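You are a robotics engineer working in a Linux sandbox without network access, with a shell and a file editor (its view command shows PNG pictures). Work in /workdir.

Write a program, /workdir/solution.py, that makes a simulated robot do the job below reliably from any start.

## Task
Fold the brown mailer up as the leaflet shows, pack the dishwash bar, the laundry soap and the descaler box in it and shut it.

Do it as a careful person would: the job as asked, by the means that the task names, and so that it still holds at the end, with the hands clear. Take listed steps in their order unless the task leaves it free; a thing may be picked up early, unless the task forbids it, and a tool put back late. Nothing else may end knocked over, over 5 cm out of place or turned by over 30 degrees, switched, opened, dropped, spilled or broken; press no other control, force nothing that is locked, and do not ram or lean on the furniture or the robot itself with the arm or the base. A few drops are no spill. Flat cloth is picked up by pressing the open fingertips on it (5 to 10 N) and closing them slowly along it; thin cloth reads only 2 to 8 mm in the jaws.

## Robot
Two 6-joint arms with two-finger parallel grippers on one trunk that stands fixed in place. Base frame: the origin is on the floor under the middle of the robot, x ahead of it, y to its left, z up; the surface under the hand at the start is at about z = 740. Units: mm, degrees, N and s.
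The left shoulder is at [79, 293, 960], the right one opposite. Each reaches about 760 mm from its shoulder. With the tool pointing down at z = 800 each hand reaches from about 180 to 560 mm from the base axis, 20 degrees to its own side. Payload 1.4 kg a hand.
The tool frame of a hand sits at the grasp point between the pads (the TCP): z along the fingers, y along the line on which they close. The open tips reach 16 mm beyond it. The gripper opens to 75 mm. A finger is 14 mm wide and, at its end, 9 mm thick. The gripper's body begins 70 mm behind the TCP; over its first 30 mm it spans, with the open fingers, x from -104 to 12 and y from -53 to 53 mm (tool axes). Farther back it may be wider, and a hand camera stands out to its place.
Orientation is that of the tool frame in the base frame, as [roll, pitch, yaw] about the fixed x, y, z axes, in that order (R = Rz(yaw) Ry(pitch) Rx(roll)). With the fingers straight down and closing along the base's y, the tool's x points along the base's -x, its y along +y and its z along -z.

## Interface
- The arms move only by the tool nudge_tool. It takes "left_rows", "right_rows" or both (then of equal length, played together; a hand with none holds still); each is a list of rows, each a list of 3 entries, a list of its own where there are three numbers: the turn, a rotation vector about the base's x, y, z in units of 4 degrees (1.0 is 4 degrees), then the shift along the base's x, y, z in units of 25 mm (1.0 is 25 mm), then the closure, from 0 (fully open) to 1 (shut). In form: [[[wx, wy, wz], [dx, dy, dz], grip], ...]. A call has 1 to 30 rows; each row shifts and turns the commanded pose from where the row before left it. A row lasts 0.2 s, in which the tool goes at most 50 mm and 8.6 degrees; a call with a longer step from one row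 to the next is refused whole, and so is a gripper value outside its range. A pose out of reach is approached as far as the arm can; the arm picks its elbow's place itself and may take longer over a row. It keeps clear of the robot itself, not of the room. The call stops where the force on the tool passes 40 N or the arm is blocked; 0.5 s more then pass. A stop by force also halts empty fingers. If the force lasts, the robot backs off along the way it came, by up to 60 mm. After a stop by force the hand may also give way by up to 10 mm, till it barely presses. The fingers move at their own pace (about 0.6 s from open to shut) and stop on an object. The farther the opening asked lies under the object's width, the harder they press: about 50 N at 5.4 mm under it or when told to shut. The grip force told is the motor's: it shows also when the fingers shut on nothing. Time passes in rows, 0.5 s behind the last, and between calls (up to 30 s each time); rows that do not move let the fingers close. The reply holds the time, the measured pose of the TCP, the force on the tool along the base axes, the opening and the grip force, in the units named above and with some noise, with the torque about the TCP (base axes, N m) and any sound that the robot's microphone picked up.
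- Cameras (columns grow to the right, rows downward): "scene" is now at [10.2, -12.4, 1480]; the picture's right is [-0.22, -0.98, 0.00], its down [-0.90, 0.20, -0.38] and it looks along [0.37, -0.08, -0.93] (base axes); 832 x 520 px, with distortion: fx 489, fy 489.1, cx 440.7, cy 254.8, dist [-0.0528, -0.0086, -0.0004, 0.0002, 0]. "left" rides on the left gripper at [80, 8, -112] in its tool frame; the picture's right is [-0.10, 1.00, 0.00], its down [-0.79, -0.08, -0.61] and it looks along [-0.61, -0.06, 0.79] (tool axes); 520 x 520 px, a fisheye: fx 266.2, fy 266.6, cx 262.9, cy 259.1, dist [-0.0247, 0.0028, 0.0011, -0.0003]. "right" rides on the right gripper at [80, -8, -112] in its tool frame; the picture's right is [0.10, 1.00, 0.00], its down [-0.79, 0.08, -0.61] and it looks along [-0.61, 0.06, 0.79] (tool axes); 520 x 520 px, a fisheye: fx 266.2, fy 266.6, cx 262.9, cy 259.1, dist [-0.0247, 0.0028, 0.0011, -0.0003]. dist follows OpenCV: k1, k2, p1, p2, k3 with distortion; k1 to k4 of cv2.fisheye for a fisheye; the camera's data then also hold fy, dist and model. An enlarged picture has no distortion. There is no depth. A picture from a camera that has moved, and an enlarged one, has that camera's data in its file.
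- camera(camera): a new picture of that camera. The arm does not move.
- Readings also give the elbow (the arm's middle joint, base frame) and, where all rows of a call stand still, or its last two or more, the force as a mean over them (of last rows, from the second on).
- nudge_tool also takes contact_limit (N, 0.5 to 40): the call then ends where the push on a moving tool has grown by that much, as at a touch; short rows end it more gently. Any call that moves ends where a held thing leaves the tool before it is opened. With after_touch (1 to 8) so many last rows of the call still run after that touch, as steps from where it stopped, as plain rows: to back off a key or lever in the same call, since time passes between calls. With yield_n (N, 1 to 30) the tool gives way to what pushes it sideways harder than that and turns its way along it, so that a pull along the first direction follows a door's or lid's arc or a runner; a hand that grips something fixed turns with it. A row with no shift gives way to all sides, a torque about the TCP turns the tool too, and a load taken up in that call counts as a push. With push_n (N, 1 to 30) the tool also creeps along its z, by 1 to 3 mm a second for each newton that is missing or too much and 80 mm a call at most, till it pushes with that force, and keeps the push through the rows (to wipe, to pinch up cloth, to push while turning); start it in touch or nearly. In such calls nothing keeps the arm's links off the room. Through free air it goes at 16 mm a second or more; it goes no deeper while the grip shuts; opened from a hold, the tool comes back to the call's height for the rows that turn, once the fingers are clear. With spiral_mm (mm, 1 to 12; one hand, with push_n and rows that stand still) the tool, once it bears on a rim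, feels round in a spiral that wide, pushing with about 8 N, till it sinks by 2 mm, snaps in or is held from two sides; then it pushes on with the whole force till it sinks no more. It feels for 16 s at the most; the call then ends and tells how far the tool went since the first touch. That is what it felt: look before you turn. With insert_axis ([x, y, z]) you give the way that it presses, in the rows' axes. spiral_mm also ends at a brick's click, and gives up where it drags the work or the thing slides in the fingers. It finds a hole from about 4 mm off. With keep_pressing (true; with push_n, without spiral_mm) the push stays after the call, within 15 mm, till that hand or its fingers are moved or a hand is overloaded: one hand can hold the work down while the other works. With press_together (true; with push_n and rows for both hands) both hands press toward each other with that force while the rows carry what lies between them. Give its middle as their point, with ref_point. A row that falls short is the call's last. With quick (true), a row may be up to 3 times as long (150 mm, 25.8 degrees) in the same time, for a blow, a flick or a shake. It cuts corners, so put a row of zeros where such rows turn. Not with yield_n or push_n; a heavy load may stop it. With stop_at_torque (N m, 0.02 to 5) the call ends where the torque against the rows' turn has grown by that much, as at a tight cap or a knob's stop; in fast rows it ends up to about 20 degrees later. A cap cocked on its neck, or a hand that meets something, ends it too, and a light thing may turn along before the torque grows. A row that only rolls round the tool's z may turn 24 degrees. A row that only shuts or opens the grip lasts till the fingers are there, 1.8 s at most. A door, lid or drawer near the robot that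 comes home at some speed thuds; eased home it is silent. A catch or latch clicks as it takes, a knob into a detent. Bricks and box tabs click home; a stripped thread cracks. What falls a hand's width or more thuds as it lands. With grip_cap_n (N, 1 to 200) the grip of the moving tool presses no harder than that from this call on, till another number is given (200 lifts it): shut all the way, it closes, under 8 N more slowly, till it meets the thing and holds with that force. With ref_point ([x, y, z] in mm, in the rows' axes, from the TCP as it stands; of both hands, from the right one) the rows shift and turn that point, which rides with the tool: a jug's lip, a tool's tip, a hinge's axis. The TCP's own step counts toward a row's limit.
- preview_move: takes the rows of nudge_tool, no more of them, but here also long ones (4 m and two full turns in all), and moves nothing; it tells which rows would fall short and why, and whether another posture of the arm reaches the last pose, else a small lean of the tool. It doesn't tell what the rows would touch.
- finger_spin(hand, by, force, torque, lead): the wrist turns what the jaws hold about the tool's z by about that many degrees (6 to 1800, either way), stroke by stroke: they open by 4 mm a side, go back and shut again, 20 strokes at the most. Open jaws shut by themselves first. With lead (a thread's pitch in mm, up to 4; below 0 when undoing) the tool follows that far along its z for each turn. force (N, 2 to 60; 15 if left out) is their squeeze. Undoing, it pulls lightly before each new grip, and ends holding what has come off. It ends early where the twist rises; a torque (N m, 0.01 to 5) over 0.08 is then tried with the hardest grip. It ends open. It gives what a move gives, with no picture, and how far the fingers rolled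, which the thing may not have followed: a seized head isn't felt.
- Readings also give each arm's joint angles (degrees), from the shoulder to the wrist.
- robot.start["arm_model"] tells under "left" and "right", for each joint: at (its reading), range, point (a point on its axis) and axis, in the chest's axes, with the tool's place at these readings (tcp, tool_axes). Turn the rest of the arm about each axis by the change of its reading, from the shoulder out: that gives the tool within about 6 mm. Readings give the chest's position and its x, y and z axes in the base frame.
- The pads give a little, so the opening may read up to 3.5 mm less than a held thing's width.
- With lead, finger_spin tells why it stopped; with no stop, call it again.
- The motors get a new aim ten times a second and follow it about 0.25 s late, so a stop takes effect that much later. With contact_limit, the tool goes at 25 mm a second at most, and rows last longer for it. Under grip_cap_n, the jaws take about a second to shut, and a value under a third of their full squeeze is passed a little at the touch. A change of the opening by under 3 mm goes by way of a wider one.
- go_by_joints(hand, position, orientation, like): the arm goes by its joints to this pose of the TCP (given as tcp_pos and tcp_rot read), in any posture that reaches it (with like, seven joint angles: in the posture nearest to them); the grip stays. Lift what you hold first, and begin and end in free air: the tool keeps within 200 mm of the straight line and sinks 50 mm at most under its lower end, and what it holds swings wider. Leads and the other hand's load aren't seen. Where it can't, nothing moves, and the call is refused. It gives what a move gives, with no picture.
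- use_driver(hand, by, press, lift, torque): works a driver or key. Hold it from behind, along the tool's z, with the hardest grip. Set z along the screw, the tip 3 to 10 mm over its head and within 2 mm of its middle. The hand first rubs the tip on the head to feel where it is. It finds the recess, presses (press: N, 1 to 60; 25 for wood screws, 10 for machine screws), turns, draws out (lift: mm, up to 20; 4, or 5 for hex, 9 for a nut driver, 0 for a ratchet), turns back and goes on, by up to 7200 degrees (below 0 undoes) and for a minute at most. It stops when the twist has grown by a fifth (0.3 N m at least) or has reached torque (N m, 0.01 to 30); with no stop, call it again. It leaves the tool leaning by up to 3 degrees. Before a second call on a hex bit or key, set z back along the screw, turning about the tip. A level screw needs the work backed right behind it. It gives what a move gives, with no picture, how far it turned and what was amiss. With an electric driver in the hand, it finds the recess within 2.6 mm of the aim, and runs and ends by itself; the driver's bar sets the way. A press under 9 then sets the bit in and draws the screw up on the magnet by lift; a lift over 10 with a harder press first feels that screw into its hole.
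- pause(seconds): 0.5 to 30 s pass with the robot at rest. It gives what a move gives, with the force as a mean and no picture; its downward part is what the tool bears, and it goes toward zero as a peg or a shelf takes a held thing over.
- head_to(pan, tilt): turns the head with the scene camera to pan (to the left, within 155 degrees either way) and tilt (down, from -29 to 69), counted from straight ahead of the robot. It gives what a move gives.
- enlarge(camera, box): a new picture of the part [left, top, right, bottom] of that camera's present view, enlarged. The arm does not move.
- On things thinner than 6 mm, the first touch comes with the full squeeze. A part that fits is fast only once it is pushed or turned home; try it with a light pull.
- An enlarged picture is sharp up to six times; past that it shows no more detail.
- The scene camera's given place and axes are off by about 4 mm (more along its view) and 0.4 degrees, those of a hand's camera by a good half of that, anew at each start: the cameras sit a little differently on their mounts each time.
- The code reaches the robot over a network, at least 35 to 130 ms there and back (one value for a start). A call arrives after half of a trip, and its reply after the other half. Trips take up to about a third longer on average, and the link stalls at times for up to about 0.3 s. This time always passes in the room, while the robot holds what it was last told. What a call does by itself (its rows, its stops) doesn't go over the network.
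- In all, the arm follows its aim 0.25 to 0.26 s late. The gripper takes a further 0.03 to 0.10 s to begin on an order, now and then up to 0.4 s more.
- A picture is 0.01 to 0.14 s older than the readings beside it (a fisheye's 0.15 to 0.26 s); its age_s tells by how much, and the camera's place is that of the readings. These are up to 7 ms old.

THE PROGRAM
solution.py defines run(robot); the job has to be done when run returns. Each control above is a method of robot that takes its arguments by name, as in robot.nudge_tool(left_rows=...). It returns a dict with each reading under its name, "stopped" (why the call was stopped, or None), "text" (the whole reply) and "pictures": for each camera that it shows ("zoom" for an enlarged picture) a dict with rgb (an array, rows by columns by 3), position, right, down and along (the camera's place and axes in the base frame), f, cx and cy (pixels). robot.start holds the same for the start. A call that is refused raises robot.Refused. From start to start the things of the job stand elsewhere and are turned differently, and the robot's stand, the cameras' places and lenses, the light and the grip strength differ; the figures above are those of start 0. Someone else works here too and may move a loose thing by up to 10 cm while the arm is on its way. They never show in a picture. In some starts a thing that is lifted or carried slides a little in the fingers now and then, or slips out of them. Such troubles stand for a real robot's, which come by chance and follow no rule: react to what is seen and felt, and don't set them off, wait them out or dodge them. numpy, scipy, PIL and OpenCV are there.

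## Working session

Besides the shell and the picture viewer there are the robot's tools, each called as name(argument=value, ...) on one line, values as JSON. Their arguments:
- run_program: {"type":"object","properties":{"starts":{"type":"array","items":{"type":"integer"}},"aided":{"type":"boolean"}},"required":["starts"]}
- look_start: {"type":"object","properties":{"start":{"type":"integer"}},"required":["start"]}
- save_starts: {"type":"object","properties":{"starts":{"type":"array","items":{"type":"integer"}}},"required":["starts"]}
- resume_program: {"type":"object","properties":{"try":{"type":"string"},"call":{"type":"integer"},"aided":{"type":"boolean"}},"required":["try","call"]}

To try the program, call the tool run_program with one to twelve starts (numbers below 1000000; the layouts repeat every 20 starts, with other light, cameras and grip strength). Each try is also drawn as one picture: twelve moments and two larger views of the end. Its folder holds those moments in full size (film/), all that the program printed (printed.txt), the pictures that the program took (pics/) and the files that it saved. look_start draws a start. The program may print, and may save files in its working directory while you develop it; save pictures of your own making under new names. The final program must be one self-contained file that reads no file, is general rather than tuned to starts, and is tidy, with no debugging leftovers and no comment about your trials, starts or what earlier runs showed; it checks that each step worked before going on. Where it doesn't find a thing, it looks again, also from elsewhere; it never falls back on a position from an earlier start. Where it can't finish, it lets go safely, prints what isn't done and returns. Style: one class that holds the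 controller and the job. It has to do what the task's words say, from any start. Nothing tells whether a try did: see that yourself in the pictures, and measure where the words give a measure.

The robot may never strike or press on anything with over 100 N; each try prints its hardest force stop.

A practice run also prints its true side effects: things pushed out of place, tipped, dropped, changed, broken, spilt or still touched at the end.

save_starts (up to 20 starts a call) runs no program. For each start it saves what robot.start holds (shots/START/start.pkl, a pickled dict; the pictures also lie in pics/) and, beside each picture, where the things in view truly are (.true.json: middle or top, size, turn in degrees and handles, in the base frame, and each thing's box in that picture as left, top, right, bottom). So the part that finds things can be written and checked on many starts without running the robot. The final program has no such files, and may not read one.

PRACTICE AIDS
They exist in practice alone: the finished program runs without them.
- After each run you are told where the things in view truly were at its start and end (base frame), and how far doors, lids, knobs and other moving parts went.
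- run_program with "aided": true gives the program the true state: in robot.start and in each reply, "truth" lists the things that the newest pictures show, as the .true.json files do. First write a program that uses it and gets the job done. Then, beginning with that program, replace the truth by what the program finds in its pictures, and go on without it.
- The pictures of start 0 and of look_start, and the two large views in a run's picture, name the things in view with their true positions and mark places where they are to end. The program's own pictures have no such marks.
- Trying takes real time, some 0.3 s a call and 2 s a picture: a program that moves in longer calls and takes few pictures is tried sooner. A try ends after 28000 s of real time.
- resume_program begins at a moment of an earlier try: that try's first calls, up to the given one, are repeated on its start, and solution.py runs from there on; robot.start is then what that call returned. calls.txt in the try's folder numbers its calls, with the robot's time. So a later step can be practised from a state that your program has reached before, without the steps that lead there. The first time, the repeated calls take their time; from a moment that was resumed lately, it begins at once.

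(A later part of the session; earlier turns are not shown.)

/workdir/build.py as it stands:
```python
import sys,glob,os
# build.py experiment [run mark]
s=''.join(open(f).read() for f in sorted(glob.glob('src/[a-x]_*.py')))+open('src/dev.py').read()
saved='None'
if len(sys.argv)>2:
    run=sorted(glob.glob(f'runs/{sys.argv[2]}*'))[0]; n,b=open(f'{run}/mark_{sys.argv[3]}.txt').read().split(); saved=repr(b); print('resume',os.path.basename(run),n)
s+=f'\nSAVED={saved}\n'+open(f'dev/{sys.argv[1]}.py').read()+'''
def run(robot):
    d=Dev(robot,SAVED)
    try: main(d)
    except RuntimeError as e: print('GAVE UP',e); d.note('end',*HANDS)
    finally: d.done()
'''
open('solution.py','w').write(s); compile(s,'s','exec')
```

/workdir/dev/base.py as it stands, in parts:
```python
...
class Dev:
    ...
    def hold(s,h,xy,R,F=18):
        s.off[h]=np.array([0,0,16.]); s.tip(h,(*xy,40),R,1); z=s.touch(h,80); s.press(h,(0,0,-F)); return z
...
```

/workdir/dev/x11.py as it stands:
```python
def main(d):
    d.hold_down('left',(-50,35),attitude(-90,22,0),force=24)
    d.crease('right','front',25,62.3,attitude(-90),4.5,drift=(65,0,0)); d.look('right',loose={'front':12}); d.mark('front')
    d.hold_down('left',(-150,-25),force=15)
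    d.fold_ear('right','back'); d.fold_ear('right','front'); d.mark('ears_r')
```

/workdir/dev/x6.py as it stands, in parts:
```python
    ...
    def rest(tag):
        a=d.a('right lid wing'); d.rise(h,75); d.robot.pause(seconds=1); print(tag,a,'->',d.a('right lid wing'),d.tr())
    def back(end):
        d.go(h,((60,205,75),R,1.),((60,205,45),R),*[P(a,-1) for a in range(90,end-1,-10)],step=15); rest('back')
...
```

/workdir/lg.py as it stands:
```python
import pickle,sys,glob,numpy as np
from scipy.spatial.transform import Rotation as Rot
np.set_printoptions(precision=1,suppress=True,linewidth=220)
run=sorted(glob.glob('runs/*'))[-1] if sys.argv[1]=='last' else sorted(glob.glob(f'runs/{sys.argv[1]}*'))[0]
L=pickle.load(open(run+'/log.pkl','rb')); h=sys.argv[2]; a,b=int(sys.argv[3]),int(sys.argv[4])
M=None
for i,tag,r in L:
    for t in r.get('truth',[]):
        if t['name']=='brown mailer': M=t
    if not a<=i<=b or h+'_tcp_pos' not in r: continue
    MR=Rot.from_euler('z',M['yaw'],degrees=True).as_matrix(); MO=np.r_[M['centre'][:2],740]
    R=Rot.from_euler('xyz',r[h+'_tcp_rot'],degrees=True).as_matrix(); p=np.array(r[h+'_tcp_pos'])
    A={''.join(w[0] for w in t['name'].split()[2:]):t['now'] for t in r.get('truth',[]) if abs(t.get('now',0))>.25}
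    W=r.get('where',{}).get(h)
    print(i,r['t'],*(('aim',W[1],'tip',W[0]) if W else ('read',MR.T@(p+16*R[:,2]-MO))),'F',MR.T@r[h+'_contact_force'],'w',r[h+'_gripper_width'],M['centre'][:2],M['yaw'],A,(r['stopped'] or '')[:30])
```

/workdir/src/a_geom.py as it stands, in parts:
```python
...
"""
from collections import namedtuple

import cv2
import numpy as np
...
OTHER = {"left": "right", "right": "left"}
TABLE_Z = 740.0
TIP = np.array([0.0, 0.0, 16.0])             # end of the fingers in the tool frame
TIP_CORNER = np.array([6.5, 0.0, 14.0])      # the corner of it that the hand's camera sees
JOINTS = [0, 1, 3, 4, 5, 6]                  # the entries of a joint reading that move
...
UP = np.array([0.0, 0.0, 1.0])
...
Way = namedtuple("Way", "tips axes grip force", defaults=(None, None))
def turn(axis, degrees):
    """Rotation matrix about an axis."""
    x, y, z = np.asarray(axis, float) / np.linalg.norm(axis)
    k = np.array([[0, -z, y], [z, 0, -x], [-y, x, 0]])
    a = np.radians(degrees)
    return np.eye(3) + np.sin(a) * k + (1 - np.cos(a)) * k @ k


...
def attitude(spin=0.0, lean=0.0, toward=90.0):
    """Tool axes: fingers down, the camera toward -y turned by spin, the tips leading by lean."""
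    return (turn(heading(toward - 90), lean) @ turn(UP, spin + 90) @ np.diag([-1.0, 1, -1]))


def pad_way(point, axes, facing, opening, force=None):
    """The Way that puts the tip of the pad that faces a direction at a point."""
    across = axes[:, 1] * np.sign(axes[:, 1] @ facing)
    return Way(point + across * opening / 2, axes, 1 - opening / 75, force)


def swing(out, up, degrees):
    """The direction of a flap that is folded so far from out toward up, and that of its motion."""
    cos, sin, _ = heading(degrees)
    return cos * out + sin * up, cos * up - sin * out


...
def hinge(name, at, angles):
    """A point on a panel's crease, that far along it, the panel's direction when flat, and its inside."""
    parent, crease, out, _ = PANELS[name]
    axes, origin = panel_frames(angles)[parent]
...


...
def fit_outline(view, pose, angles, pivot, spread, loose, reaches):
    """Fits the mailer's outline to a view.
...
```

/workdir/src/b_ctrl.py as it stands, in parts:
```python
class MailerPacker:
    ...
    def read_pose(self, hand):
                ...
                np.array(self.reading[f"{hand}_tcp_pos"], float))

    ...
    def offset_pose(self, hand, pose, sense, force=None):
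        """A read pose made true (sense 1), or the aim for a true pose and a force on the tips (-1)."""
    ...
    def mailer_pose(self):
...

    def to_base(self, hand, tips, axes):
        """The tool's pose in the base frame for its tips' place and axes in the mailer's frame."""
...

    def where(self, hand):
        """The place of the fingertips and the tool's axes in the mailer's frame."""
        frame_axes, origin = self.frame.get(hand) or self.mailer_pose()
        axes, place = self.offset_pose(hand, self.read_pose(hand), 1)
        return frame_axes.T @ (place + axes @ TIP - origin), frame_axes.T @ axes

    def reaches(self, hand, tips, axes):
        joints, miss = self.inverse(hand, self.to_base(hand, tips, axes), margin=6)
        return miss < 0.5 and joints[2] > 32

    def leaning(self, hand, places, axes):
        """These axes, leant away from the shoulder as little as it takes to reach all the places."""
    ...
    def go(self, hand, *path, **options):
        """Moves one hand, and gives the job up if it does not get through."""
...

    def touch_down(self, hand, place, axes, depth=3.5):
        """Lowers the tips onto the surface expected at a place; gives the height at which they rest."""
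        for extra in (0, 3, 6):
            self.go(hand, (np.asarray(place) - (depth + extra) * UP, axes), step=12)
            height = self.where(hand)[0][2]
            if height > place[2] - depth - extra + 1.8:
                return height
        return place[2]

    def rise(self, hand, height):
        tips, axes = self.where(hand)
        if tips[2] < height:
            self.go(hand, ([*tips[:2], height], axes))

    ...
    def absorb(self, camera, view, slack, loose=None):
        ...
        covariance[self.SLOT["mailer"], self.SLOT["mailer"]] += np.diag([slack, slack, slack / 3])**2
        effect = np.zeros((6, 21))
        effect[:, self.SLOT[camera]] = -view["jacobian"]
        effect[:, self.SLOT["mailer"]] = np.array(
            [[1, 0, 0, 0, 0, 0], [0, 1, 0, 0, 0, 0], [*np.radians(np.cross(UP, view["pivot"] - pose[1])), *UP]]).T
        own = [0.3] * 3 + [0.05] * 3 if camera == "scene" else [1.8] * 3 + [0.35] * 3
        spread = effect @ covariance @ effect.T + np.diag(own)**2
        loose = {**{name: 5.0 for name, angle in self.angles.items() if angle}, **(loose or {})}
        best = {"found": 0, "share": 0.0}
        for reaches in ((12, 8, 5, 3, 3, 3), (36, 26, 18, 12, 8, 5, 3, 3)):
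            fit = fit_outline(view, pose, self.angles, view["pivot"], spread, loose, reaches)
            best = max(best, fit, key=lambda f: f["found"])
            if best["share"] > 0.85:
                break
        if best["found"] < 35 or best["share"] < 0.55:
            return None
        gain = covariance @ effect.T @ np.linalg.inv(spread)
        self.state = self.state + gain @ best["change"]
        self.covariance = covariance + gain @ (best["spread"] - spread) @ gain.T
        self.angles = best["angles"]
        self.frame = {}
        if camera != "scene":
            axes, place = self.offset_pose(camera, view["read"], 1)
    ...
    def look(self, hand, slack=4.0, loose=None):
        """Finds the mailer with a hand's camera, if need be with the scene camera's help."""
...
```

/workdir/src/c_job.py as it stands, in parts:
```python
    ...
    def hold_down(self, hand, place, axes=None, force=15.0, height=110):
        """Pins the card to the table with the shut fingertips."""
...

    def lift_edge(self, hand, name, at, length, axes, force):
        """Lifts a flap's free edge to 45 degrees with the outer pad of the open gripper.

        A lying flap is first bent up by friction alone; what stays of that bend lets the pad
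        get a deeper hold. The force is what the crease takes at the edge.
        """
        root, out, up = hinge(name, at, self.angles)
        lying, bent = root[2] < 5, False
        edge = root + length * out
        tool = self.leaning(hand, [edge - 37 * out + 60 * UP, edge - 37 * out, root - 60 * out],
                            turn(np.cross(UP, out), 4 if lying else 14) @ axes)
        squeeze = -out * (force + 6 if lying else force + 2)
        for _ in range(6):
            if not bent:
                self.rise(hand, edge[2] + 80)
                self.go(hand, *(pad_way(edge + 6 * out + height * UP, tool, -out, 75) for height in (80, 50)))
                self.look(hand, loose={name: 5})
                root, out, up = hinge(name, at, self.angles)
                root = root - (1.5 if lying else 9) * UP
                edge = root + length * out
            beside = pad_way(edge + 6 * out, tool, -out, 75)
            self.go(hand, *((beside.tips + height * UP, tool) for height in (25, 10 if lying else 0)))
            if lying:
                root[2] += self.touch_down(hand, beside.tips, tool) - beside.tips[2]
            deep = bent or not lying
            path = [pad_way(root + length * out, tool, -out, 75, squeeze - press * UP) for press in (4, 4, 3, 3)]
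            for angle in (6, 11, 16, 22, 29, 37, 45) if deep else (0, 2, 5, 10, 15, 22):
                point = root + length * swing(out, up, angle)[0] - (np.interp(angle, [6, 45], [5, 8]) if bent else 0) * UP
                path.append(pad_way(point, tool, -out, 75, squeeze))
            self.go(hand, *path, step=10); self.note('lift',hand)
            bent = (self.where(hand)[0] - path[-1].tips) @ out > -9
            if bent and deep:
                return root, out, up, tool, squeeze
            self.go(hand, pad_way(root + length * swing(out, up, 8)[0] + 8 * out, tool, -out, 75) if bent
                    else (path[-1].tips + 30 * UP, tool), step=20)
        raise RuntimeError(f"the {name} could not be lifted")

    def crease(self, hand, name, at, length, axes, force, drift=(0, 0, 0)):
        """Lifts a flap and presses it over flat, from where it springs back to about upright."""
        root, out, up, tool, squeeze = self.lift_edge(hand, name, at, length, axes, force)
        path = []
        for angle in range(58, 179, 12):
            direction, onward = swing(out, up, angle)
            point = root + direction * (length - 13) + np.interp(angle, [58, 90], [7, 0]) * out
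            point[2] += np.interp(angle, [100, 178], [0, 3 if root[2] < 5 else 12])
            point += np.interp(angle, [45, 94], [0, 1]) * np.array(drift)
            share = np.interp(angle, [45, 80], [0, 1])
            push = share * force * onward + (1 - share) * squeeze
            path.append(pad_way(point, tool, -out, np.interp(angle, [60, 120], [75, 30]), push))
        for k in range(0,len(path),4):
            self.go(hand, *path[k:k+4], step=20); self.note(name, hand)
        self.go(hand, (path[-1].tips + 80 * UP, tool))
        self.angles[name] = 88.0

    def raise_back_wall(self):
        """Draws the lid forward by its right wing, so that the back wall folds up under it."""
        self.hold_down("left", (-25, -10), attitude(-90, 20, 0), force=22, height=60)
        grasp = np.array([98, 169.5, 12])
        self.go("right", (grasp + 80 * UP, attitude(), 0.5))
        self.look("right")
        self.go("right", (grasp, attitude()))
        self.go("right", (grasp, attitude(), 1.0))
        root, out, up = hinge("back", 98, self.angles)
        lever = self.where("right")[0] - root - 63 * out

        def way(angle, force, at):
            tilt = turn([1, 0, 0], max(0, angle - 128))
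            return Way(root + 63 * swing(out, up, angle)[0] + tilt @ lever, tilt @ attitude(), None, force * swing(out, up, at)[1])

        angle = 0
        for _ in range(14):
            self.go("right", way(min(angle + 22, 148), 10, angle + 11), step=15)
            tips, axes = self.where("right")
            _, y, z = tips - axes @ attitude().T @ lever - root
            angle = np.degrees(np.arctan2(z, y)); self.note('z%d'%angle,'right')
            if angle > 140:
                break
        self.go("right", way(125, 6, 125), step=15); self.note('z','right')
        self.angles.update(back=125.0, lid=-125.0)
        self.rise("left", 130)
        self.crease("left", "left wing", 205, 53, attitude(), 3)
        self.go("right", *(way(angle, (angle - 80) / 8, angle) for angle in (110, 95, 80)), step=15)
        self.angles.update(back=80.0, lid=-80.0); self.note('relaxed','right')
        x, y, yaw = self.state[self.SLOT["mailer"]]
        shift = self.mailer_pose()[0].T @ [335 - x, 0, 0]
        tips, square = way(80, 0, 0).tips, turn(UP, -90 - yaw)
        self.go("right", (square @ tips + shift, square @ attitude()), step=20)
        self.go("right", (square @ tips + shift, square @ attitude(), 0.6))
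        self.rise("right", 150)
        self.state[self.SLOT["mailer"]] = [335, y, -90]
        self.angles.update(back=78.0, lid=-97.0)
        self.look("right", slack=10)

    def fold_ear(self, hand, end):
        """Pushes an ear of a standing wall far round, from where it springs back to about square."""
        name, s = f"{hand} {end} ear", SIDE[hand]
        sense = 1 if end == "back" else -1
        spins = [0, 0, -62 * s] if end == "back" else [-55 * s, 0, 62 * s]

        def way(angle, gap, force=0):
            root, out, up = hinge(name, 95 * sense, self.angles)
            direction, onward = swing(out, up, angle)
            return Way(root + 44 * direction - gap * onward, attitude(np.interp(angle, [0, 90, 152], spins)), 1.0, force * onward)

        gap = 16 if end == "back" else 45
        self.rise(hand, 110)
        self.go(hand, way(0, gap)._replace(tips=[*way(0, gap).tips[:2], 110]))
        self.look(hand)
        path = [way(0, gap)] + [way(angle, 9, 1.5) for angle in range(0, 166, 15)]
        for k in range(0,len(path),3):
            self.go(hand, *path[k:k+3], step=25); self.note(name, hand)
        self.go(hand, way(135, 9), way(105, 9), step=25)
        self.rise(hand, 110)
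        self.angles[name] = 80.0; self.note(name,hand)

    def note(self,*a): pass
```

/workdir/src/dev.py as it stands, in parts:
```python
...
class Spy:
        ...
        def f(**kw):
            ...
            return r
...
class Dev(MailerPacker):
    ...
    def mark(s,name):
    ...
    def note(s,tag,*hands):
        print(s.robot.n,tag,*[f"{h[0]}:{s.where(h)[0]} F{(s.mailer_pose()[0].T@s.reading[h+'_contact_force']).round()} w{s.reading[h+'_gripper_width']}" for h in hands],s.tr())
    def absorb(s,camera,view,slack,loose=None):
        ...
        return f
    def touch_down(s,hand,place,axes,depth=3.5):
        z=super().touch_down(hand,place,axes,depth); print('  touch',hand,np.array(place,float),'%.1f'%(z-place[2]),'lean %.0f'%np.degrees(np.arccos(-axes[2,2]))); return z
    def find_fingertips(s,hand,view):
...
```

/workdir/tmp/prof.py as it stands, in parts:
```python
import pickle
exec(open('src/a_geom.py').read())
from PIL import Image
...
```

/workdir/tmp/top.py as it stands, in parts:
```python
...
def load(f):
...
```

resume_program(try="031_start14", call=84, aided=true)

```text
start 14: the program ran to its end; ended at 139 s after 11 calls; force stops 1, the hardest at 45 N; side effects: parcel is still touched; picture: runs/032_start14/film.png
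truly, at the start (base frame, mm): brown mailer middle [324.0, -141.0, 741.0], turned -85.0 degrees; dishwash bar middle [511.0, 231.0, 752.0], turned 101.0 degrees; brown mailer inside top [328.0, -141.0, 743.0], turned -85.0 degrees; laundry soap middle [428.0, 210.0, 752.0], turned 104.0 degrees; descaler box middle [346.0, 190.0, 752.0], turned 107.0 degrees; brown mailer left outer wall middle [312.0, -2.0, 741.0], turned to 0.0 degrees (shut 90.0, open 0.0); brown mailer back wall middle [422.0, -132.0, 741.0], turned to -0.0 degrees (shut 90.0, open 0.0); brown mailer front wall middle [227.0, -150.0, 741.0], turned to 0.0 degrees (shut 90.0, open 0.0); brown mailer left wall top middle [309.0, 33.0, 741.0], turned to 0.0 degrees (shut 90.0, open 0.0); brown mailer left back ear middle [409.0, 2.0, 741.0], turned to 0.0 degrees (shut 90.0, open 0.0); brown mailer left front ear middle [216.0, -15.0, 741.0], turned to -0.0 degrees (shut 90.0, open 0.0); bath cleaner card middle [246.0, 574.0, 778.0], turned -90.0 degrees; shelf divider middle [310.0, 397.0, 775.0], turned 0.0 degrees; brown mailer left inner wall middle [306.0, 67.0, 741.0], turned to 0.0 degrees (shut 90.0, open 0.0); shelf divider middle [360.0, 397.0, 775.0], turned 0.0 degrees; brown mailer right outer wall middle [336.0, -280.0, 741.0], turned to 0.0 degrees (shut 90.0, open 0.0)
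truly, at the end (base frame, mm): brown mailer middle [341.0, -187.0, 741.0], turned -87.0 degrees; dishwash bar middle [511.0, 231.0, 752.0], turned 101.0 degrees; brown mailer inside top [345.0, -187.0, 743.0], turned -87.0 degrees; laundry soap middle [428.0, 210.0, 752.0], turned 104.0 degrees; descaler box middle [346.0, 190.0, 752.0], turned 107.0 degrees; brown mailer front wall middle [244.0, -192.0, 742.0], turned to 0.9 degrees (shut 90.0, open 0.0); brown mailer back wall middle [426.0, -183.0, 768.0], turned to 55.6 degrees (shut 90.0, open 0.0); brown mailer left outer wall middle [335.0, -47.0, 742.0], turned to 0.1 degrees (shut 90.0, open 0.0); brown mailer left back ear middle [419.0, -48.0, 766.0], turned to -1.2 degrees (shut 90.0, open 0.0); brown mailer right front ear middle [251.0, -326.0, 743.0], turned to 1.0 degrees (shut 90.0, open 0.0); brown mailer left wall top middle [333.0, -12.0, 742.0], turned to 0.0 degrees (shut 90.0, open 0.0); brown mailer lid middle [507.0, -179.0, 780.0], turned to -67.6 degrees (shut 90.0, open 0.0); brown mailer left front ear middle [238.0, -57.0, 742.0], turned to 0.7 degrees (shut 90.0, open 0.0); brown mailer left lid wing middle [509.0, -81.0, 803.0], turned to 87.8 degrees (shut 90.0, open 0.0); brown mailer left inner wall middle [331.0, 22.0, 742.0], turned to 0.0 degrees (shut 90.0, open 0.0); brown mailer right outer wall middle [348.0, -327.0, 742.0], turned to 0.2 degrees (shut 90.0, open 0.0)
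truly, parts that move: brown mailer left outer wall turns from 90 (shut) to 0 (open) degrees: 0 at the start, 0 to 0.6 on the way, 0.1 at the end; brown mailer back wall turns from 90 (shut) to 0 (open) degrees: -0 at the start, -0 to 59.1 on the way, 55.6 at the end; brown mailer front wall turns from 90 (shut) to 0 (open) degrees: 0 at the start, 0 to 16.4 on the way, 0.9 at the end; brown mailer left wall top turns from 90 (shut) to 0 (open) degrees: 0 at the start, 0 to 0.1 on the way, 0 at the end; brown mailer left back ear turns from 90 (shut) to 0 (open) degrees: 0 at the start, -1.2 to 0 on the way, -1.2 at the end; brown mailer left front ear turns from 90 (shut) to 0 (open) degrees: -0 at the start, -0 to 0.7 on the way, 0.7 at the end; brown mailer left inner wall turns from 90 (shut) to 0 (open) degrees: 0 at the start, 0 to 0 on the way, 0 at the end; brown mailer right outer wall turns from 90 (shut) to 0 (open) degrees: 0 at the start, 0 to 0.3 on the way, 0.2 at the end
  touch left [-50.  35.   3.] 2.4 lean 22
  look 89 right 126 0.85 chg [ 0.9  3.8  1.2  0.  -0.1 -0.1] M [ 328.6 -186.3  -89.6] rw=89 b=54 l=-66 lw=87 f=2
  touch right [ 25.  -97.4   2.6] -0.7 lean 4
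92 lift r:[ 30.9 -80.6  23.8] F[ 1. -8. -5.] w75.2 [[341.0, -186.0, 742.0] -88.0  rbe=-1? lbe=-1 bw=56 rlw=88? rfe=1 l=-68 fw=16 llw=88]
   STOP 95 stopped in row 2 (right hand): the force on the tool passed its limit at 45 N (the readings are from after the stop); the commanded pose is now the measured one
GAVE UP the right hand was stopped on its way
95 end l:[-47.9  35.8   6.7] F[-1. -1.  4.] w0.0 r:[ 25.7 -99.    3. ] F[0. 2. 2.] w75.1 [[341.0, -187.0, 741.0] -87.0  rbe=-1? lbe=-1 bw=56 rlw=88? rfe=1 l=-68 llw=88]
```

```bash
cd /workdir && python3 lg.py 032 right 88 96 | cut -c1-170; python3 lg.py 032 left 88 96 | cut -c1-170; python3 - <<'EOF'
import pickle
L=pickle.load(open('runs/032_start14/log.pkl','rb'))
for i,k,r in L:
    if i in(91,92,93,94,95): print(i,r['right_tcp_pos'],r['right_tcp_rot'],r['right_joint angles'],r['right_moment'])
print(L[-1][2]['text'][:600])
EOF
```

```text
88 128.3 aim [ 25.  -97.4  54.1] tip [ 25.2 -98.2  55.8] F [-0.9 -0.5  1.3] w 75.1 [336.0, -185.0] -90.0 {'fw': 0.9, 'bw': 56.4, 'lbe': -1.2, 'rfe': 1.1, 'l': -67.7, 'llw
90 129.6 aim [ 25.  -97.4  12.6] tip [ 24.8 -98.   13.2] F [-0.4 -0.1  0.5] w 75.1 [336.0, -185.0] -90.0 {'fw': 0.9, 'bw': 56.4, 'lbe': -1.2, 'rfe': 1.1, 'l': -67.7, 'llw
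91 130.7 aim [ 25.  -97.4  -0.9] tip [ 24.7 -99.7   1.9] F [ 7.8  1.3 29.3] w 74.5 [336.0, -185.0] -90.0 {'fw': 0.9, 'bw': 56.4, 'lbe': -1.2, 'rfe': 1.1, 'l': -67.7, 'llw
92 134.4 aim [ 19.  -31.9  37.8] tip [ 30.9 -80.6  23.8] F [ 1.2 -7.6 -4.9] w 75.2 [341.0, -186.0] -88.0 {'fw': 16.4, 'bw': 55.8, 'lbe': -1.2, 'rfe': 1.0, 'l': -67.6, 'lf
93 135.9 aim [ 25.  -98.8  10.6] tip [ 26.2 -99.3   9.9] F [ 0.4  1.6 -0.2] w 75.2 [341.0, -186.0] -87.0 {'fw': 0.9, 'bw': 55.7, 'lbe': -1.2, 'rfe': 1.0, 'l': -67.6, 'lfe
94 137.0 aim [ 25.  -97.4  12.6] tip [ 25.6 -97.6  12.3] F [-0.2 -0.3  1.2] w 75.2 [341.0, -186.0] -87.0 {'fw': 0.9, 'bw': 55.7, 'lbe': -1.2, 'rfe': 1.0, 'l': -67.6, 'lfe
95 138.6 aim [ 25.7 -99.    3. ] tip [ 25.7 -99.    3. ] F [0.5 1.8 1.8] w 75.1 [341.0, -187.0] -87.0 {'fw': 0.9, 'bw': 55.6, 'lbe': -1.2, 'rfe': 1.0, 'l': -67.6, 'lfe': 
88 128.3 aim [-80.1  22.1 -17. ] tip [-55.4  33.1   2.2] F [-0.  -0.1 20.3] w 0.0 [336.0, -185.0] -90.0 {'fw': 0.9, 'bw': 56.4, 'lbe': -1.2, 'rfe': 1.1, 'l': -67.7, 'llw'
90 129.6 aim [-77.4  21.4 -16.9] tip [-52.7  32.4   2.2] F [ 0.4 -0.7 20.8] w 0.0 [336.0, -185.0] -90.0 {'fw': 0.9, 'bw': 56.4, 'lbe': -1.2, 'rfe': 1.1, 'l': -67.7, 'llw'
91 130.7 aim [-77.4  21.4 -16.9] tip [-52.6  32.5   2.1] F [ 0.8 -1.2 22.1] w 0.0 [336.0, -185.0] -90.0 {'fw': 0.9, 'bw': 56.4, 'lbe': -1.2, 'rfe': 1.1, 'l': -67.7, 'llw'
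92 134.4 aim [-85.4  -8.8 -17.7] tip [-52.9  27.9   1. ] F [ 2.8  6.4 19.1] w 0.0 [341.0, -186.0] -88.0 {'fw': 16.4, 'bw': 55.8, 'lbe': -1.2, 'rfe': 1.0, 'l': -67.6, 'lfe
93 135.9 aim [-77.4  21.4 -16.9] tip [-52.8  33.7   2.2] F [ 0.6  0.5 18.6] w 0.0 [341.0, -186.0] -87.0 {'fw': 0.9, 'bw': 55.7, 'lbe': -1.2, 'rfe': 1.0, 'l': -67.6, 'lfe'
94 137.0 aim [-77.4  21.4 -16.9] tip [-52.9  33.9   2.2] F [ 1.7 -0.7 20.8] w 0.0 [341.0, -186.0] -87.0 {'fw': 0.9, 'bw': 55.7, 'lbe': -1.2, 'rfe': 1.0, 'l': -67.6, 'lfe'
95 138.6 aim [-47.9  35.8   6.7] tip [-47.9  35.8   6.7] F [-1.4 -1.3  3.7] w 0.0 [341.0, -187.0] -87.0 {'fw': 0.9, 'bw': 55.6, 'lbe': -1.2, 'rfe': 1.0, 'l': -67.6, 'lfe'
91 [233.9, -207.1, 759.7] [174.8, -0.1, 92.3] [16.6, 5.4, 0.0, 160.9, 8.6, 91.2, 104.3] [-0.17, 1.36, 0.33]
92 [252.3, -212.6, 781.8] [172.0, 1.6, 92.0] [15.4, -0.5, 0.0, 157.8, 15.3, 93.4, 103.1] [-0.03, 0.06, 0.11]
93 [234.2, -208.7, 767.7] [174.3, -0.2, 91.9] [16.2, 2.2, 0.0, 161.0, 11.2, 91.2, 104.2] [0.02, 0.05, 0.01]
94 [235.8, -208.1, 770.1] [174.1, -0.3, 91.8] [16.2, 1.5, 0.0, 160.7, 12.0, 91.2, 104.3] [-0.05, -0.01, 0.01]
95 [234.6, -208.4, 760.8] [174.6, -0.7, 92.1] [15.7, 5.0, 0.0, 161.2, 8.4, 90.6, 103.6] [-0.03, 0.17, 0.05]
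t: 138.6
left_tcp_pos: [368.9, -127.0, 765.0]
left_tcp_rot: [-178.6, 22.8, 91.5]
left_contact_force: [-1.4, 1.3, 3.7]
left_moment: [-0.02, 0.02, 0.0]
left_gripper_width: 0.0
left_finger_force: 42.9
left_joint angles: [52.2, 60.3, 0.0, 63.1, 38.6, 75.5, -34.3]
left_elbow: [214.1, 100.6, 1089.4]
right_tcp_pos: [234.6, -208.4, 760.8]
right_tcp_rot: [174.6, -0.7, 92.1]
right_contact_force: [1.8, -0.4, 1.8]
right_moment: [-0.03, 0.17, 0.05]
right_gripper_width: 75.1
right_finger_force: 0.0
right_joint angles: [15.7, 5.0, 0.0, 161.2, 8.4, 90.6, 103.6]
right_elbow: [100.1, -287.0, 1221.9]
left joints
```

View /workdir/runs/032_start14/film.png

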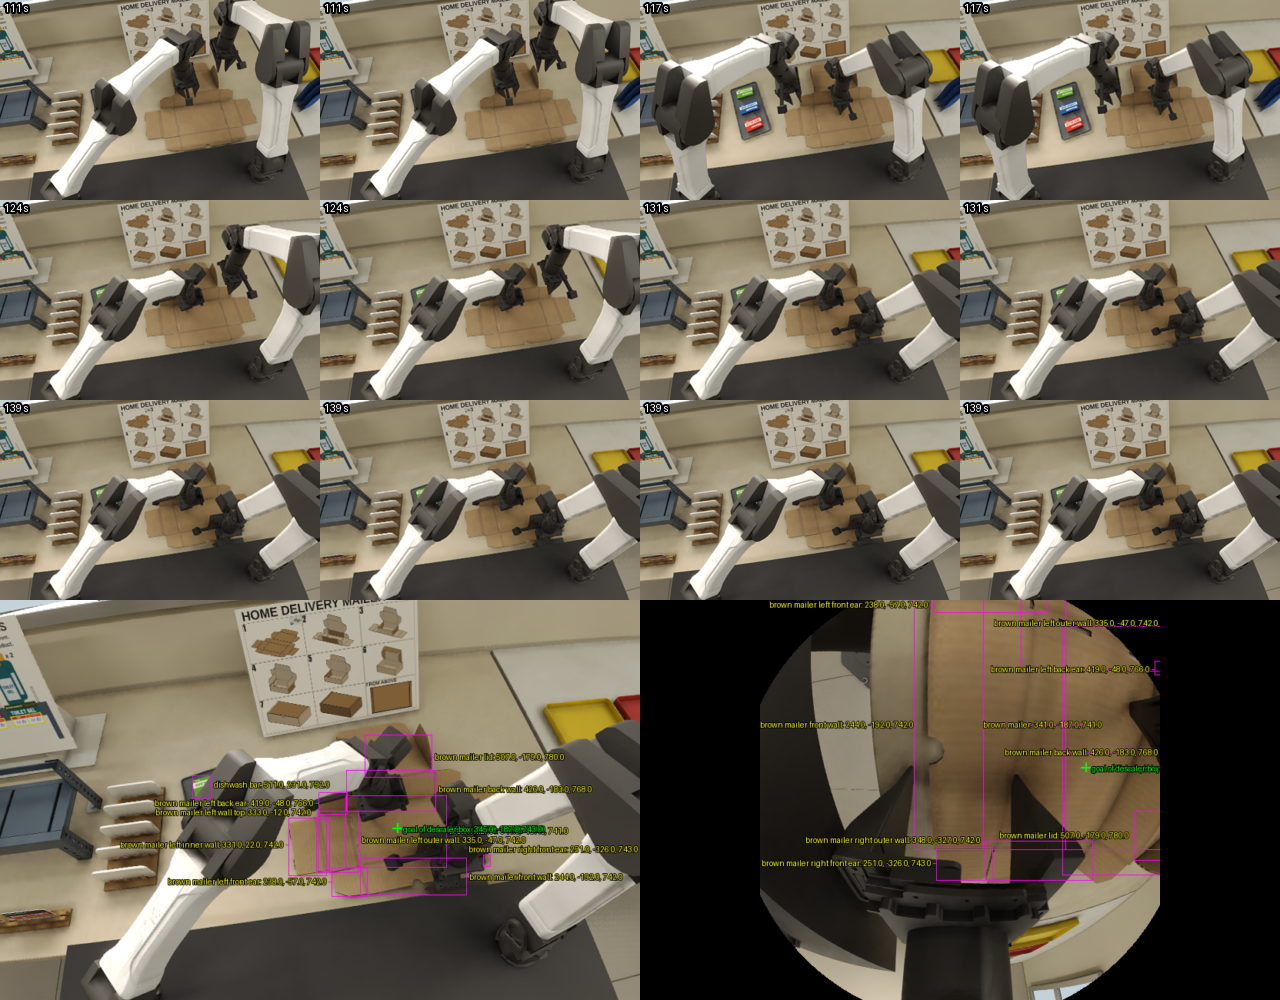

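```bash
cd /workdir && python3 - <<'EOF'
s=open('src/b_ctrl.py').read()
a=s.index('    def touch_down'); b=s.index('    def rise')
s=s[:a]+'''    def touch_down(self, hand, place, axes, depth=9.0):
        """Lowers the tips onto the surface expected at a place; gives the height at which they rest."""
        pose = self.to_base(hand, place, axes)
        give = (self.offset_pose(hand, pose, 0, UP)[1] - pose[1])[2]
        step = float(np.clip(14 * give, 1.5, 4.0))
        free = self.reading[f"{hand}_contact_force"][2]
        for aim in np.arange(min(2.5, 5 - 2 * step), -depth, -step):
            self.go(hand, (np.asarray(place) + aim * UP, axes), step=12)
            height = self.where(hand)[0][2]
            if height > place[2] + aim + 2.2 or self.reading[f"{hand}_contact_force"][2] > free + 6:
                return height
        return place[2]

'''+s[b:]
open('src/b_ctrl.py','w').write(s)
s=open('src/c_job.py').read()
a=s.index('    def lift_edge'); b=s.index('    def crease')
s=s[:a]+'''    def lift_edge(self, hand, name, at, length, axes, force):
        """Lifts a flap's free edge to some 40 degrees with the outer pad of the open gripper.

        A lying flap is bent up by friction alone, a little at a time: what stays of each bend
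        lets the pad get a deeper hold. The force is what the crease takes at the edge.
        """
        root, out, up = hinge(name, at, self.angles)
        lying = root[2] < 5
        edge = root + length * out
        tool = self.leaning(hand, [edge - 37 * out + 60 * UP, edge - 37 * out, root - 60 * out],
                            turn(np.cross(UP, out), 4 if lying else 14) @ axes)
        squeeze = -out * (1.6 * force + 4.5 if lying else force + 2)
        bends, caught = 0 if lying else 2, False
        for _ in range(9):
            if not caught:
                self.rise(hand, edge[2] + 70)
                self.go(hand, *(pad_way(edge + 7 * out + height * UP, tool, -out, 75) for height in (70, 50)))
                self.look(hand, loose={name: 5})
                root, out, up = hinge(name, at, self.angles)
                edge = root + length * out - (1.5 if lying else 9) * UP
                beside = pad_way(edge + 7 * out, tool, -out, 75).tips
                self.go(hand, (beside + (8 if lying else 0) * UP, tool))
                if lying:
                    edge[2] += self.touch_down(hand, beside, tool) - beside[2]
            path = [pad_way(edge + 7 * out + UP, tool, -out, 75)] if caught else []
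            path += [pad_way(edge, tool, -out, 75, squeeze - press * UP) for press in (4, 4, 3)]
            for angle in np.array([0, 0.12, 0.3, 0.5, 0.75, 1]) * (21 if bends == 0 else 27 if lying else 40):
                point = edge + length * (swing(out, up, angle)[0] - out)
                path.append(pad_way(point, tool, -out, 75, squeeze))
            self.go(hand, *path, step=10); self.note('lift',hand)
            caught = self.lag(hand) @ out > 0.4 * (self.aimed(hand) - path[-1].tips) @ -out
            bends += caught
            if bends > 2:
                return edge - length * out, out, up, tool, squeeze
            self.go(hand, pad_way([*(edge + 7 * out)[:2], point[2]] if caught else point + 30 * UP, tool, -out, 75), step=20); self.note('rel',hand)
        raise RuntimeError(f"the {name} could not be lifted")

'''+s[b:]
open('src/c_job.py','w').write(s)
s=open('src/b_ctrl.py').read()
s=s.replace('''    def reaches(self''','''    def aimed(self, hand):
        """Where the fingertips would be in the mailer's frame if nothing held them back."""
        return self.where(hand, self.aim[hand])[0]

    def lag(self, hand):
        return self.where(hand)[0] - self.aimed(hand)

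    def reaches(self''')
s=s.replace("def where(self, hand):","def where(self, hand, pose=None):").replace("axes, place = self.offset_pose(hand, self.read_pose(hand), 1)\n        return frame_axes.T","axes, place = self.offset_pose(hand, pose or self.read_pose(hand), 1)\n        return frame_axes.T")
open('src/b_ctrl.py','w').write(s)
s=open('src/dev.py').read()
s=s.replace("def touch_down(s,hand,place,axes,depth=3.5):","def touch_down(s,hand,place,axes,depth=9.):").replace("'lean %.0f'%np.degrees(np.arccos(-axes[2,2])))","'lean %.0f'%np.degrees(np.arccos(-axes[2,2])),'Fz',s.reading[hand+'_contact_force'][2])")
s=s.replace("""f"{h[0]}:{s.where(h)[0]} F{""","""f"{h[0]}:{s.where(h)[0]} lag{s.lag(h).round()} F{""")
open('src/dev.py','w').write(s)
EOF
sed -i 's/force=24/force=26/' dev/x11.py; python3 build.py x11 031_start14 out
```

```text
resume 031_start14 84
```

resume_program(try="031_start14", call=84, aided=true)

```text
start 14: the program ran to its end; ended at 130 s after 6 calls; force stops 0; side effects: parcel is still touched; picture: runs/033_start14/film.png
truly, at the start (base frame, mm): brown mailer middle [324.0, -141.0, 741.0], turned -85.0 degrees; dishwash bar middle [511.0, 231.0, 752.0], turned 101.0 degrees; brown mailer inside top [328.0, -141.0, 743.0], turned -85.0 degrees; laundry soap middle [428.0, 210.0, 752.0], turned 104.0 degrees; descaler box middle [346.0, 190.0, 752.0], turned 107.0 degrees; brown mailer left outer wall middle [312.0, -2.0, 741.0], turned to 0.0 degrees (shut 90.0, open 0.0); brown mailer back wall middle [422.0, -132.0, 741.0], turned to -0.0 degrees (shut 90.0, open 0.0); brown mailer front wall middle [227.0, -150.0, 741.0], turned to 0.0 degrees (shut 90.0, open 0.0); brown mailer left wall top middle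 [309.0, 33.0, 741.0], turned to 0.0 degrees (shut 90.0, open 0.0); brown mailer left back ear middle [409.0, 2.0, 741.0], turned to 0.0 degrees (shut 90.0, open 0.0); brown mailer left front ear middle [216.0, -15.0, 741.0], turned to -0.0 degrees (shut 90.0, open 0.0); bath cleaner card middle [246.0, 574.0, 778.0], turned -90.0 degrees; shelf divider middle [310.0, 397.0, 775.0], turned 0.0 degrees; brown mailer left inner wall middle [306.0, 67.0, 741.0], turned to 0.0 degrees (shut 90.0, open 0.0); shelf divider middle [360.0, 397.0, 775.0], turned 0.0 degrees; brown mailer right outer wall middle [336.0, -280.0, 741.0], turned to 0.0 degrees (shut 90.0, open 0.0)
truly, at the end (base frame, mm): brown mailer middle [336.0, -185.0, 741.0], turned -90.0 degrees; dishwash bar middle [511.0, 231.0, 752.0], turned 101.0 degrees; brown mailer inside top [340.0, -185.0, 743.0], turned -90.0 degrees; laundry soap middle [428.0, 210.0, 752.0], turned 104.0 degrees; descaler box middle [346.0, 190.0, 752.0], turned 107.0 degrees; brown mailer front wall middle [238.0, -185.0, 742.0], turned to 0.9 degrees (shut 90.0, open 0.0); brown mailer back wall middle [420.0, -185.0, 768.0], turned to 56.4 degrees (shut 90.0, open 0.0); brown mailer left outer wall middle [336.0, -45.0, 741.0], turned to 0.0 degrees (shut 90.0, open 0.0); brown mailer left back ear middle [419.0, -50.0, 766.0], turned to -1.2 degrees (shut 90.0, open 0.0); brown mailer left wall top middle [336.0, -10.0, 742.0], turned to 0.0 degrees (shut 90.0, open 0.0); brown mailer right front ear middle [239.0, -320.0, 743.0], turned to 1.1 degrees (shut 90.0, open 0.0); brown mailer lid middle [501.0, -185.0, 781.0], turned to -67.7 degrees (shut 90.0, open 0.0); brown mailer left front ear middle [239.0, -50.0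, 742.0], turned to 0.7 degrees (shut 90.0, open 0.0); brown mailer left inner wall middle [336.0, 24.0, 742.0], turned to 0.0 degrees (shut 90.0, open 0.0); brown mailer right outer wall middle [336.0, -325.0, 742.0], turned to 0.0 degrees (shut 90.0, open 0.0); brown mailer right wall top middle [336.0, -360.0, 742.0], turned to 0.1 degrees (shut 90.0, open 0.0)
truly, parts that move: brown mailer left outer wall turns from 90 (shut) to 0 (open) degrees: 0 at the start, 0 to 0 on the way, 0 at the end; brown mailer back wall turns from 90 (shut) to 0 (open) degrees: -0 at the start, -0 to 56.4 on the way, 56.4 at the end; brown mailer front wall turns from 90 (shut) to 0 (open) degrees: 0 at the start, 0 to 1 on the way, 0.9 at the end; brown mailer left wall top turns from 90 (shut) to 0 (open) degrees: 0 at the start, 0 to 0.1 on the way, 0 at the end; brown mailer left back ear turns from 90 (shut) to 0 (open) degrees: 0 at the start, -1.2 to 0 on the way, -1.2 at the end; brown mailer left front ear turns from 90 (shut) to 0 (open) degrees: -0 at the start, -0 to 0.7 on the way, 0.7 at the end; brown mailer left inner wall turns from 90 (shut) to 0 (open) degrees: 0 at the start, 0 to 0 on the way, 0 at the end; brown mailer right outer wall turns from 90 (shut) to 0 (open) degrees: 0 at the start, 0 to 0 on the way, 0 at the end
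  touch left [-50.  35.   3.] 2.5 lean 22 Fz 10.2
  look 89 right 133 0.91 chg [ 0.2  3.9  0.7  0.  -0.  -0. ] M [ 328.3 -186.1  -89.6] rw=89 b=54 l=-66 lw=87 f=2
   SHORT 90 right hand out of reach, approached as far as the arm can: row 1 (row 1: the arm would meet the robot's body; short by 38.0 mm and 0.0 degrees)
GAVE UP the right hand was stopped on its way
90 end l:[-53.9  32.7   1.4] lag[26. 12. 20.] F[-0. -1. 22.] w0.0 r:[  28.9 -100.9   49.1] lag[0. 0. 0.] F[1. 1. 1.] w75.1 [[336.0, -185.0, 741.0] -90.0  rbe=-1? lbe=-1 bw=56 rlw=88? rfe=1 l=-68 llw=88]
```

```bash
cd /workdir && python3 - <<'EOF'
s=open('src/c_job.py').read()
a=s.index('    def raise_back_wall'); b=s.index('    def fold_ear')
s=s[:a]+'''    def raise_back_wall(self):
        """Draws the lid forward by its right wing, so that the back wall folds up under it.

        While the lid is in the air its left wing is creased, and the blank is carried out to
        where the hands have room at its front.
        """
        self.hold_down("left", (-30, 5), attitude(-90, 20, 0), force=24, height=60)
        grasp = np.array([98, 169.5, 12])
        axes = self.leaning("right", [grasp, grasp + 70 * UP], attitude(0, 15, 270))
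        self.go("right", (grasp + 70 * UP, axes, 0.5))
        self.look("right")
        self.go("right", (grasp, axes))
        self.go("right", (grasp, axes, 1.0))
        root, out, up = hinge("back", 98, {})
        lever = self.where("right")[0] - root - 63 * out

        def tilt(angle):
            return np.interp(angle, [0, 60, 90, 165], [0, 15, 15, 45])

        def way(angle, force=np.zeros(3)):
            rotation = turn([1, 0, 0], tilt(angle))
            return Way(root + 63 * swing(out, up, angle)[0] + rotation @ lever, rotation @ axes, None, force)

        def fold(angle, end, rest):
            for _ in range(12):
                self.go("right", way(min(angle + 22, end + 4), 10 * swing(out, up, angle + 11)[1]), step=15)
                tips, held = self.where("right")
                _, y, z = tips - held @ axes.T @ lever - root
                angle = np.degrees(np.arctan2(z, y)); self.note('z%d'%angle,'right')
                if angle > end:
                    break
            self.go("right", *(way(a, f * swing(out, up, a)[1]) for a, f in zip(np.linspace(angle, rest, 5), (6, 4, 3, 2, 0))), step=15)
            self.angles.update(back=float(rest), lid=tilt(rest) - rest); self.note('rest','right')

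        fold(0, 115, 75)
        self.rise("left", 130)
        self.crease("left", "left wing", 205, 53, attitude(), 3); self.mark('lwing')
        x, y, yaw = self.state[self.SLOT["mailer"]]
        shift, square = self.mailer_pose()[0].T @ [WORK_X - x, 0, 0], turn(UP, -90 - yaw)
        self.go("left", ([-100, shift[1], 170], self.leaning("left", [[-100, shift[1], 170]], attitude(-90, 20, 0))))
        self.go("right", (square @ way(75).tips + shift, square @ way(75).axes), step=20)
        self.state[self.SLOT["mailer"]], self.frame = [WORK_X, y, -90], {}
        self.look("left", slack=8, loose={"back": 8, "lid": 8})
        self.hold_down("left", (-45, -18), attitude(-90, 20, 0), force=20)
        fold(75, 165, 100)
        self.go("right", way(100)._replace(grip=0.6))
        self.rise("right", 170)
        self.angles.update(back=80.0, lid=-62.0)
        self.look("right", loose={"back": 10, "lid": 10})

'''+s[b:]
open('src/c_job.py','w').write(s)
s=open('src/a_geom.py').read()
s=s.replace("TABLE_Z = 740.0\n","TABLE_Z = 740.0\nWORK_X = 355.0                               # from here on the hands clear the robot at the mailer's front\n").replace("from collections import namedtuple\n","from collections import namedtuple\nfrom itertools import product\n")
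open('src/a_geom.py','w').write(s)
s=open('src/b_ctrl.py').read()
old=s[s.index('        best = {"found": 0, "share": 0.0}\n        for reaches'):s.index('        if best["found"] < 35')]
s=s.replace(old,'''        unsure = [name for name in loose if loose[name] >= 10]
        best = {"found": 0, "share": 0.0}
        for *steps, reaches in product(*[(0, -1.3, 1.3)] * len(unsure), ((12, 8, 5, 3, 3, 3), (36, 26, 18, 12, 8, 5, 3, 3))):
            guess = {name: self.angles.get(name, 0) + step * loose[name] for name, step in zip(unsure, steps)}
            fit = fit_outline(view, pose, {**self.angles, **guess}, view["pivot"], spread, loose, reaches)
            best = max(best, fit, key=lambda f: f["found"] * f["share"])
            if best["share"] > 0.88:
                break
''')
open('src/b_ctrl.py','w').write(s)
EOF
cat > dev/x9.py <<'EOF'
def main(d):
    d.raise_back_wall(); d.mark('z')
    d.hold_down('left',(-50,35),attitude(-90,22,0),force=26)
    d.crease('right','front',25,62.3,attitude(-90),4.5,drift=(65,0,0)); d.look('right',loose={'front':12}); d.mark('front')
    d.hold_down('left',(-150,-25),force=15)
    d.fold_ear('right','back'); d.fold_ear('right','front'); d.mark('ears_r')
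EOF
python3 build.py x9 029_start14 wing
```

```text
resume 029_start14 47
```

resume_program(try="029_start14", call=47, aided=true)

```text
start 14: the program ran to its end; ended at 107 s after 25 calls; force stops 0; side effects: parcel right dust is still touched; parcel left dust is still touched; picture: runs/034_start14/film.png
truly, at the start (base frame, mm): brown mailer middle [324.0, -141.0, 741.0], turned -85.0 degrees; dishwash bar middle [511.0, 231.0, 752.0], turned 101.0 degrees; brown mailer inside top [328.0, -141.0, 743.0], turned -85.0 degrees; laundry soap middle [428.0, 210.0, 752.0], turned 104.0 degrees; descaler box middle [346.0, 190.0, 752.0], turned 107.0 degrees; brown mailer left outer wall middle [312.0, -2.0, 741.0], turned to 0.0 degrees (shut 90.0, open 0.0); brown mailer back wall middle [422.0, -132.0, 741.0], turned to -0.0 degrees (shut 90.0, open 0.0); brown mailer front wall middle [227.0, -150.0, 741.0], turned to 0.0 degrees (shut 90.0, open 0.0); brown mailer left wall top middle [309.0, 33.0, 741.0], turned to 0.0 degrees (shut 90.0, open 0.0); brown mailer left back ear middle [409.0, 2.0, 741.0], turned to 0.0 degrees (shut 90.0, open 0.0); brown mailer left front ear middle [216.0, -15.0, 741.0], turned to -0.0 degrees (shut 90.0, open 0.0); bath cleaner card middle [246.0, 574.0, 778.0], turned -90.0 degrees; shelf divider middle [310.0, 397.0, 775.0], turned 0.0 degrees; brown mailer left inner wall middle [306.0, 67.0, 741.0], turned to 0.0 degrees (shut 90.0, open 0.0); shelf divider middle [360.0, 397.0, 775.0], turned 0.0 degrees; brown mailer right outer wall middle [336.0, -280.0, 741.0], turned to 0.0 degrees (shut 90.0, open 0.0)
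truly, at the end (base frame, mm): brown mailer middle [251.0, -184.0, 757.0], turned -87.0 degrees; dishwash bar middle [511.0, 231.0, 752.0], turned 101.0 degrees; brown mailer inside top [255.0, -184.0, 758.0], turned -87.0 degrees; laundry soap middle [428.0, 210.0, 752.0], turned 104.0 degrees; descaler box middle [346.0, 190.0, 752.0], turned 107.0 degrees; brown mailer right lid wing middle [418.0, -276.0, 842.0], turned to 96.6 degrees (shut 90.0, open 0.0); brown mailer left lid wing middle [408.0, -95.0, 856.0], turned to 113.4 degrees (shut 90.0, open 0.0); brown mailer right back ear middle [343.0, -315.0, 772.0], turned to 0.2 degrees (shut 90.0, open 0.0); brown mailer lid middle [417.0, -180.0, 827.0], turned to -38.7 degrees (shut 90.0, open 0.0); brown mailer tuck flap middle [506.0, -177.0, 851.0], turned to 0.1 degrees (shut 90.0, open 0.0); brown mailer back wall middle [336.0, -181.0, 785.0], turned to 52.0 degrees (shut 90.0, open 0.0); brown mailer left back ear middle [326.0, -47.0, 795.0], turned to 0.9 degrees (shut 90.0, open 0.0); brown mailer right outer wall middle [259.0, -323.0, 746.0], turned to 1.9 degrees (shut 90.0, open 0.0); brown mailer right wall top middle [261.0, -358.0, 744.0], turned to 1.3 degrees (shut 90.0, open 0.0); brown mailer right inner wall middle [263.0, -392.0, 744.0], turned to 1.2 degrees (shut 90.0, open 0.0); brown mailer left outer wall middle [242.0, -45.0, 769.0], turned to -0.5 degrees (shut 90.0, open 0.0)
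truly, parts that move: brown mailer left outer wall turns from 90 (shut) to 0 (open) degrees: 0 at the start, -0.5 to 2.3 on the way, -0.5 at the end; brown mailer back wall turns from 90 (shut) to 0 (open) degrees: -0 at the start, -0 to 122.6 on the way, 52 at the end; brown mailer front wall turns from 90 (shut) to 0 (open) degrees: 0 at the start, 0 to 0 on the way, 0 at the end; brown mailer left wall top turns from 90 (shut) to 0 (open) degrees: 0 at the start, 0 to 0 on the way, -0 at the end; brown mailer left back ear turns from 90 (shut) to 0 (open) degrees: 0 at the start, 0 to 1.2 on the way, 0.9 at the end; brown mailer left front ear turns from 90 (shut) to 0 (open) degrees: -0 at the start, -0 to 1.4 on the way, 1.4 at the end; brown mailer left inner wall turns from 90 (shut) to 0 (open) degrees: 0 at the start, 0 to 0 on the way, -0 at the end; brown mailer right outer wall turns from 90 (shut) to 0 (open) degrees: 0 at the start, 0 to 1.9 on the way, 1.9 at the end
  touch left [-30.   5.   3.] 4.3 lean 20 Fz 11.9
  look 53 right 203 0.96 chg [-0.7  4.2 -0.2  0.3  0.2  1.2] M [ 266.8 -183.9  -86.8] rw=88
56 z20 r:[ 97.2 162.1  37.8] lag[ -1.  21. -13.] F[-0.  4. -9.] w2.0 [[274.0, -179.0, 742.0] -87.0  l=-12 rlw=89 bw=18]
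57 z38 r:[ 97.4 151.3  59.3] lag[ -0.  36. -14.] F[-0.  6. -8.] w2.0 [[273.0, -179.0, 744.0] -88.0 1 l=-21 rlw=89 bw=33 low=2 lfe=1]
58 z58 r:[ 98.4 132.1  73.6] lag[  1.  42. -13.] F[ 1.  7. -7.] w2.0 [[273.0, -180.0, 742.0] -88.0  l=-39 rlw=90 bw=55 lfe=1]
59 z82 r:[ 98.7 108.7  82.6] lag[  1.  46. -12.] F[ 1. 10. -1.] w2.0 [[271.0, -180.0, 741.0] -89.0  l=-60 rlw=90 bw=76 lfe=1]
60 z112 r:[97.3 73.3 84.2] lag[-1. 42. -7.] F[ 1.  9. -2.] w2.0 [[271.0, -180.0, 741.0] -89.0  l=-88 rlw=90 bw=107 lfe=1]
61 z127 r:[97.6 55.8 79.7] lag[-1. 37. -2.] F[-0.  8.  1.] w2.0 [[271.0, -180.0, 741.0] -89.0  l=-97 rlw=89 bw=123 lfe=1]
62 rest r:[ 98.8 117.7  80.7] lag[ 1.  1. -1.] F[ 2.  3. -1.] w2.0 [[271.0, -180.0, 741.0] -89.0  l=-54 rlw=91 bw=70 lfe=1]
  look 66 left 161 0.91 chg [-5.7 -3.9  0.1 -0.2  0.2 -1.1] M [ 261.7 -185.1  -87.7] rw=89 b=67 l=-52 lw=-0
68 lift l:[-100.   153.7  117. ] lag[-14.  -5.  -6.] F[-5. -4. -1.] w75.0 [[256.0, -188.0, 756.0] -86.0 5 llw=8 l=-46 rlw=98 bw=61 row=2 lfe=1? rwt=2 riw=1]
69 left wing l:[-93.6 149.4 109.8] lag[-32.  -7. -11.] F[-8.  1. -0.] w49.7 [[256.0, -207.0, 755.0] -85.0 5 llw=10 l=-46 rlw=102 bw=60 row=2 lfe=1? rwt=2 riw=1]
70 left wing l:[-62.8 156.8  99.6] lag[-15.  -4.  -5.] F[-8. -6.  0.] w30.5 [[252.0, -199.0, 747.0] -88.0 3 llw=102 l=-38 rlw=92 bw=53 low=2 lfe=1? rwt=1 riw=1]
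71 left wing l:[-54.3 163.   85.8] lag[-8. -3.  2.] F[-3.  1.  5.] w30.5 [[244.0, -193.0, 760.0] -90.0 7 llw=135 l=-24 rlw=88 bw=45 lbe=1 low=2 lfe=1? rwt=1 riw=1]
   SHORT 72 left hand out of reach, approached as far as the arm can: row 2 (row 2: the arm can't take that pose from this posture; short by 11.0 mm and 0.0 degrees)
GAVE UP the left hand was stopped on its way
72 end l:[-51.1 159.2 153.8] lag[0. 0. 0.] F[-4. -2. -1.] w30.3 r:[ 99.  123.4  81.4] lag[ 4. -0. -1.] F[ 2. -1. -1.] w2.0 [[251.0, -184.0, 757.0] -87.0 5 llw=113 l=-39 rlw=97 bw=52 row=2 lfe=1? rwt=1 riw=1]
```

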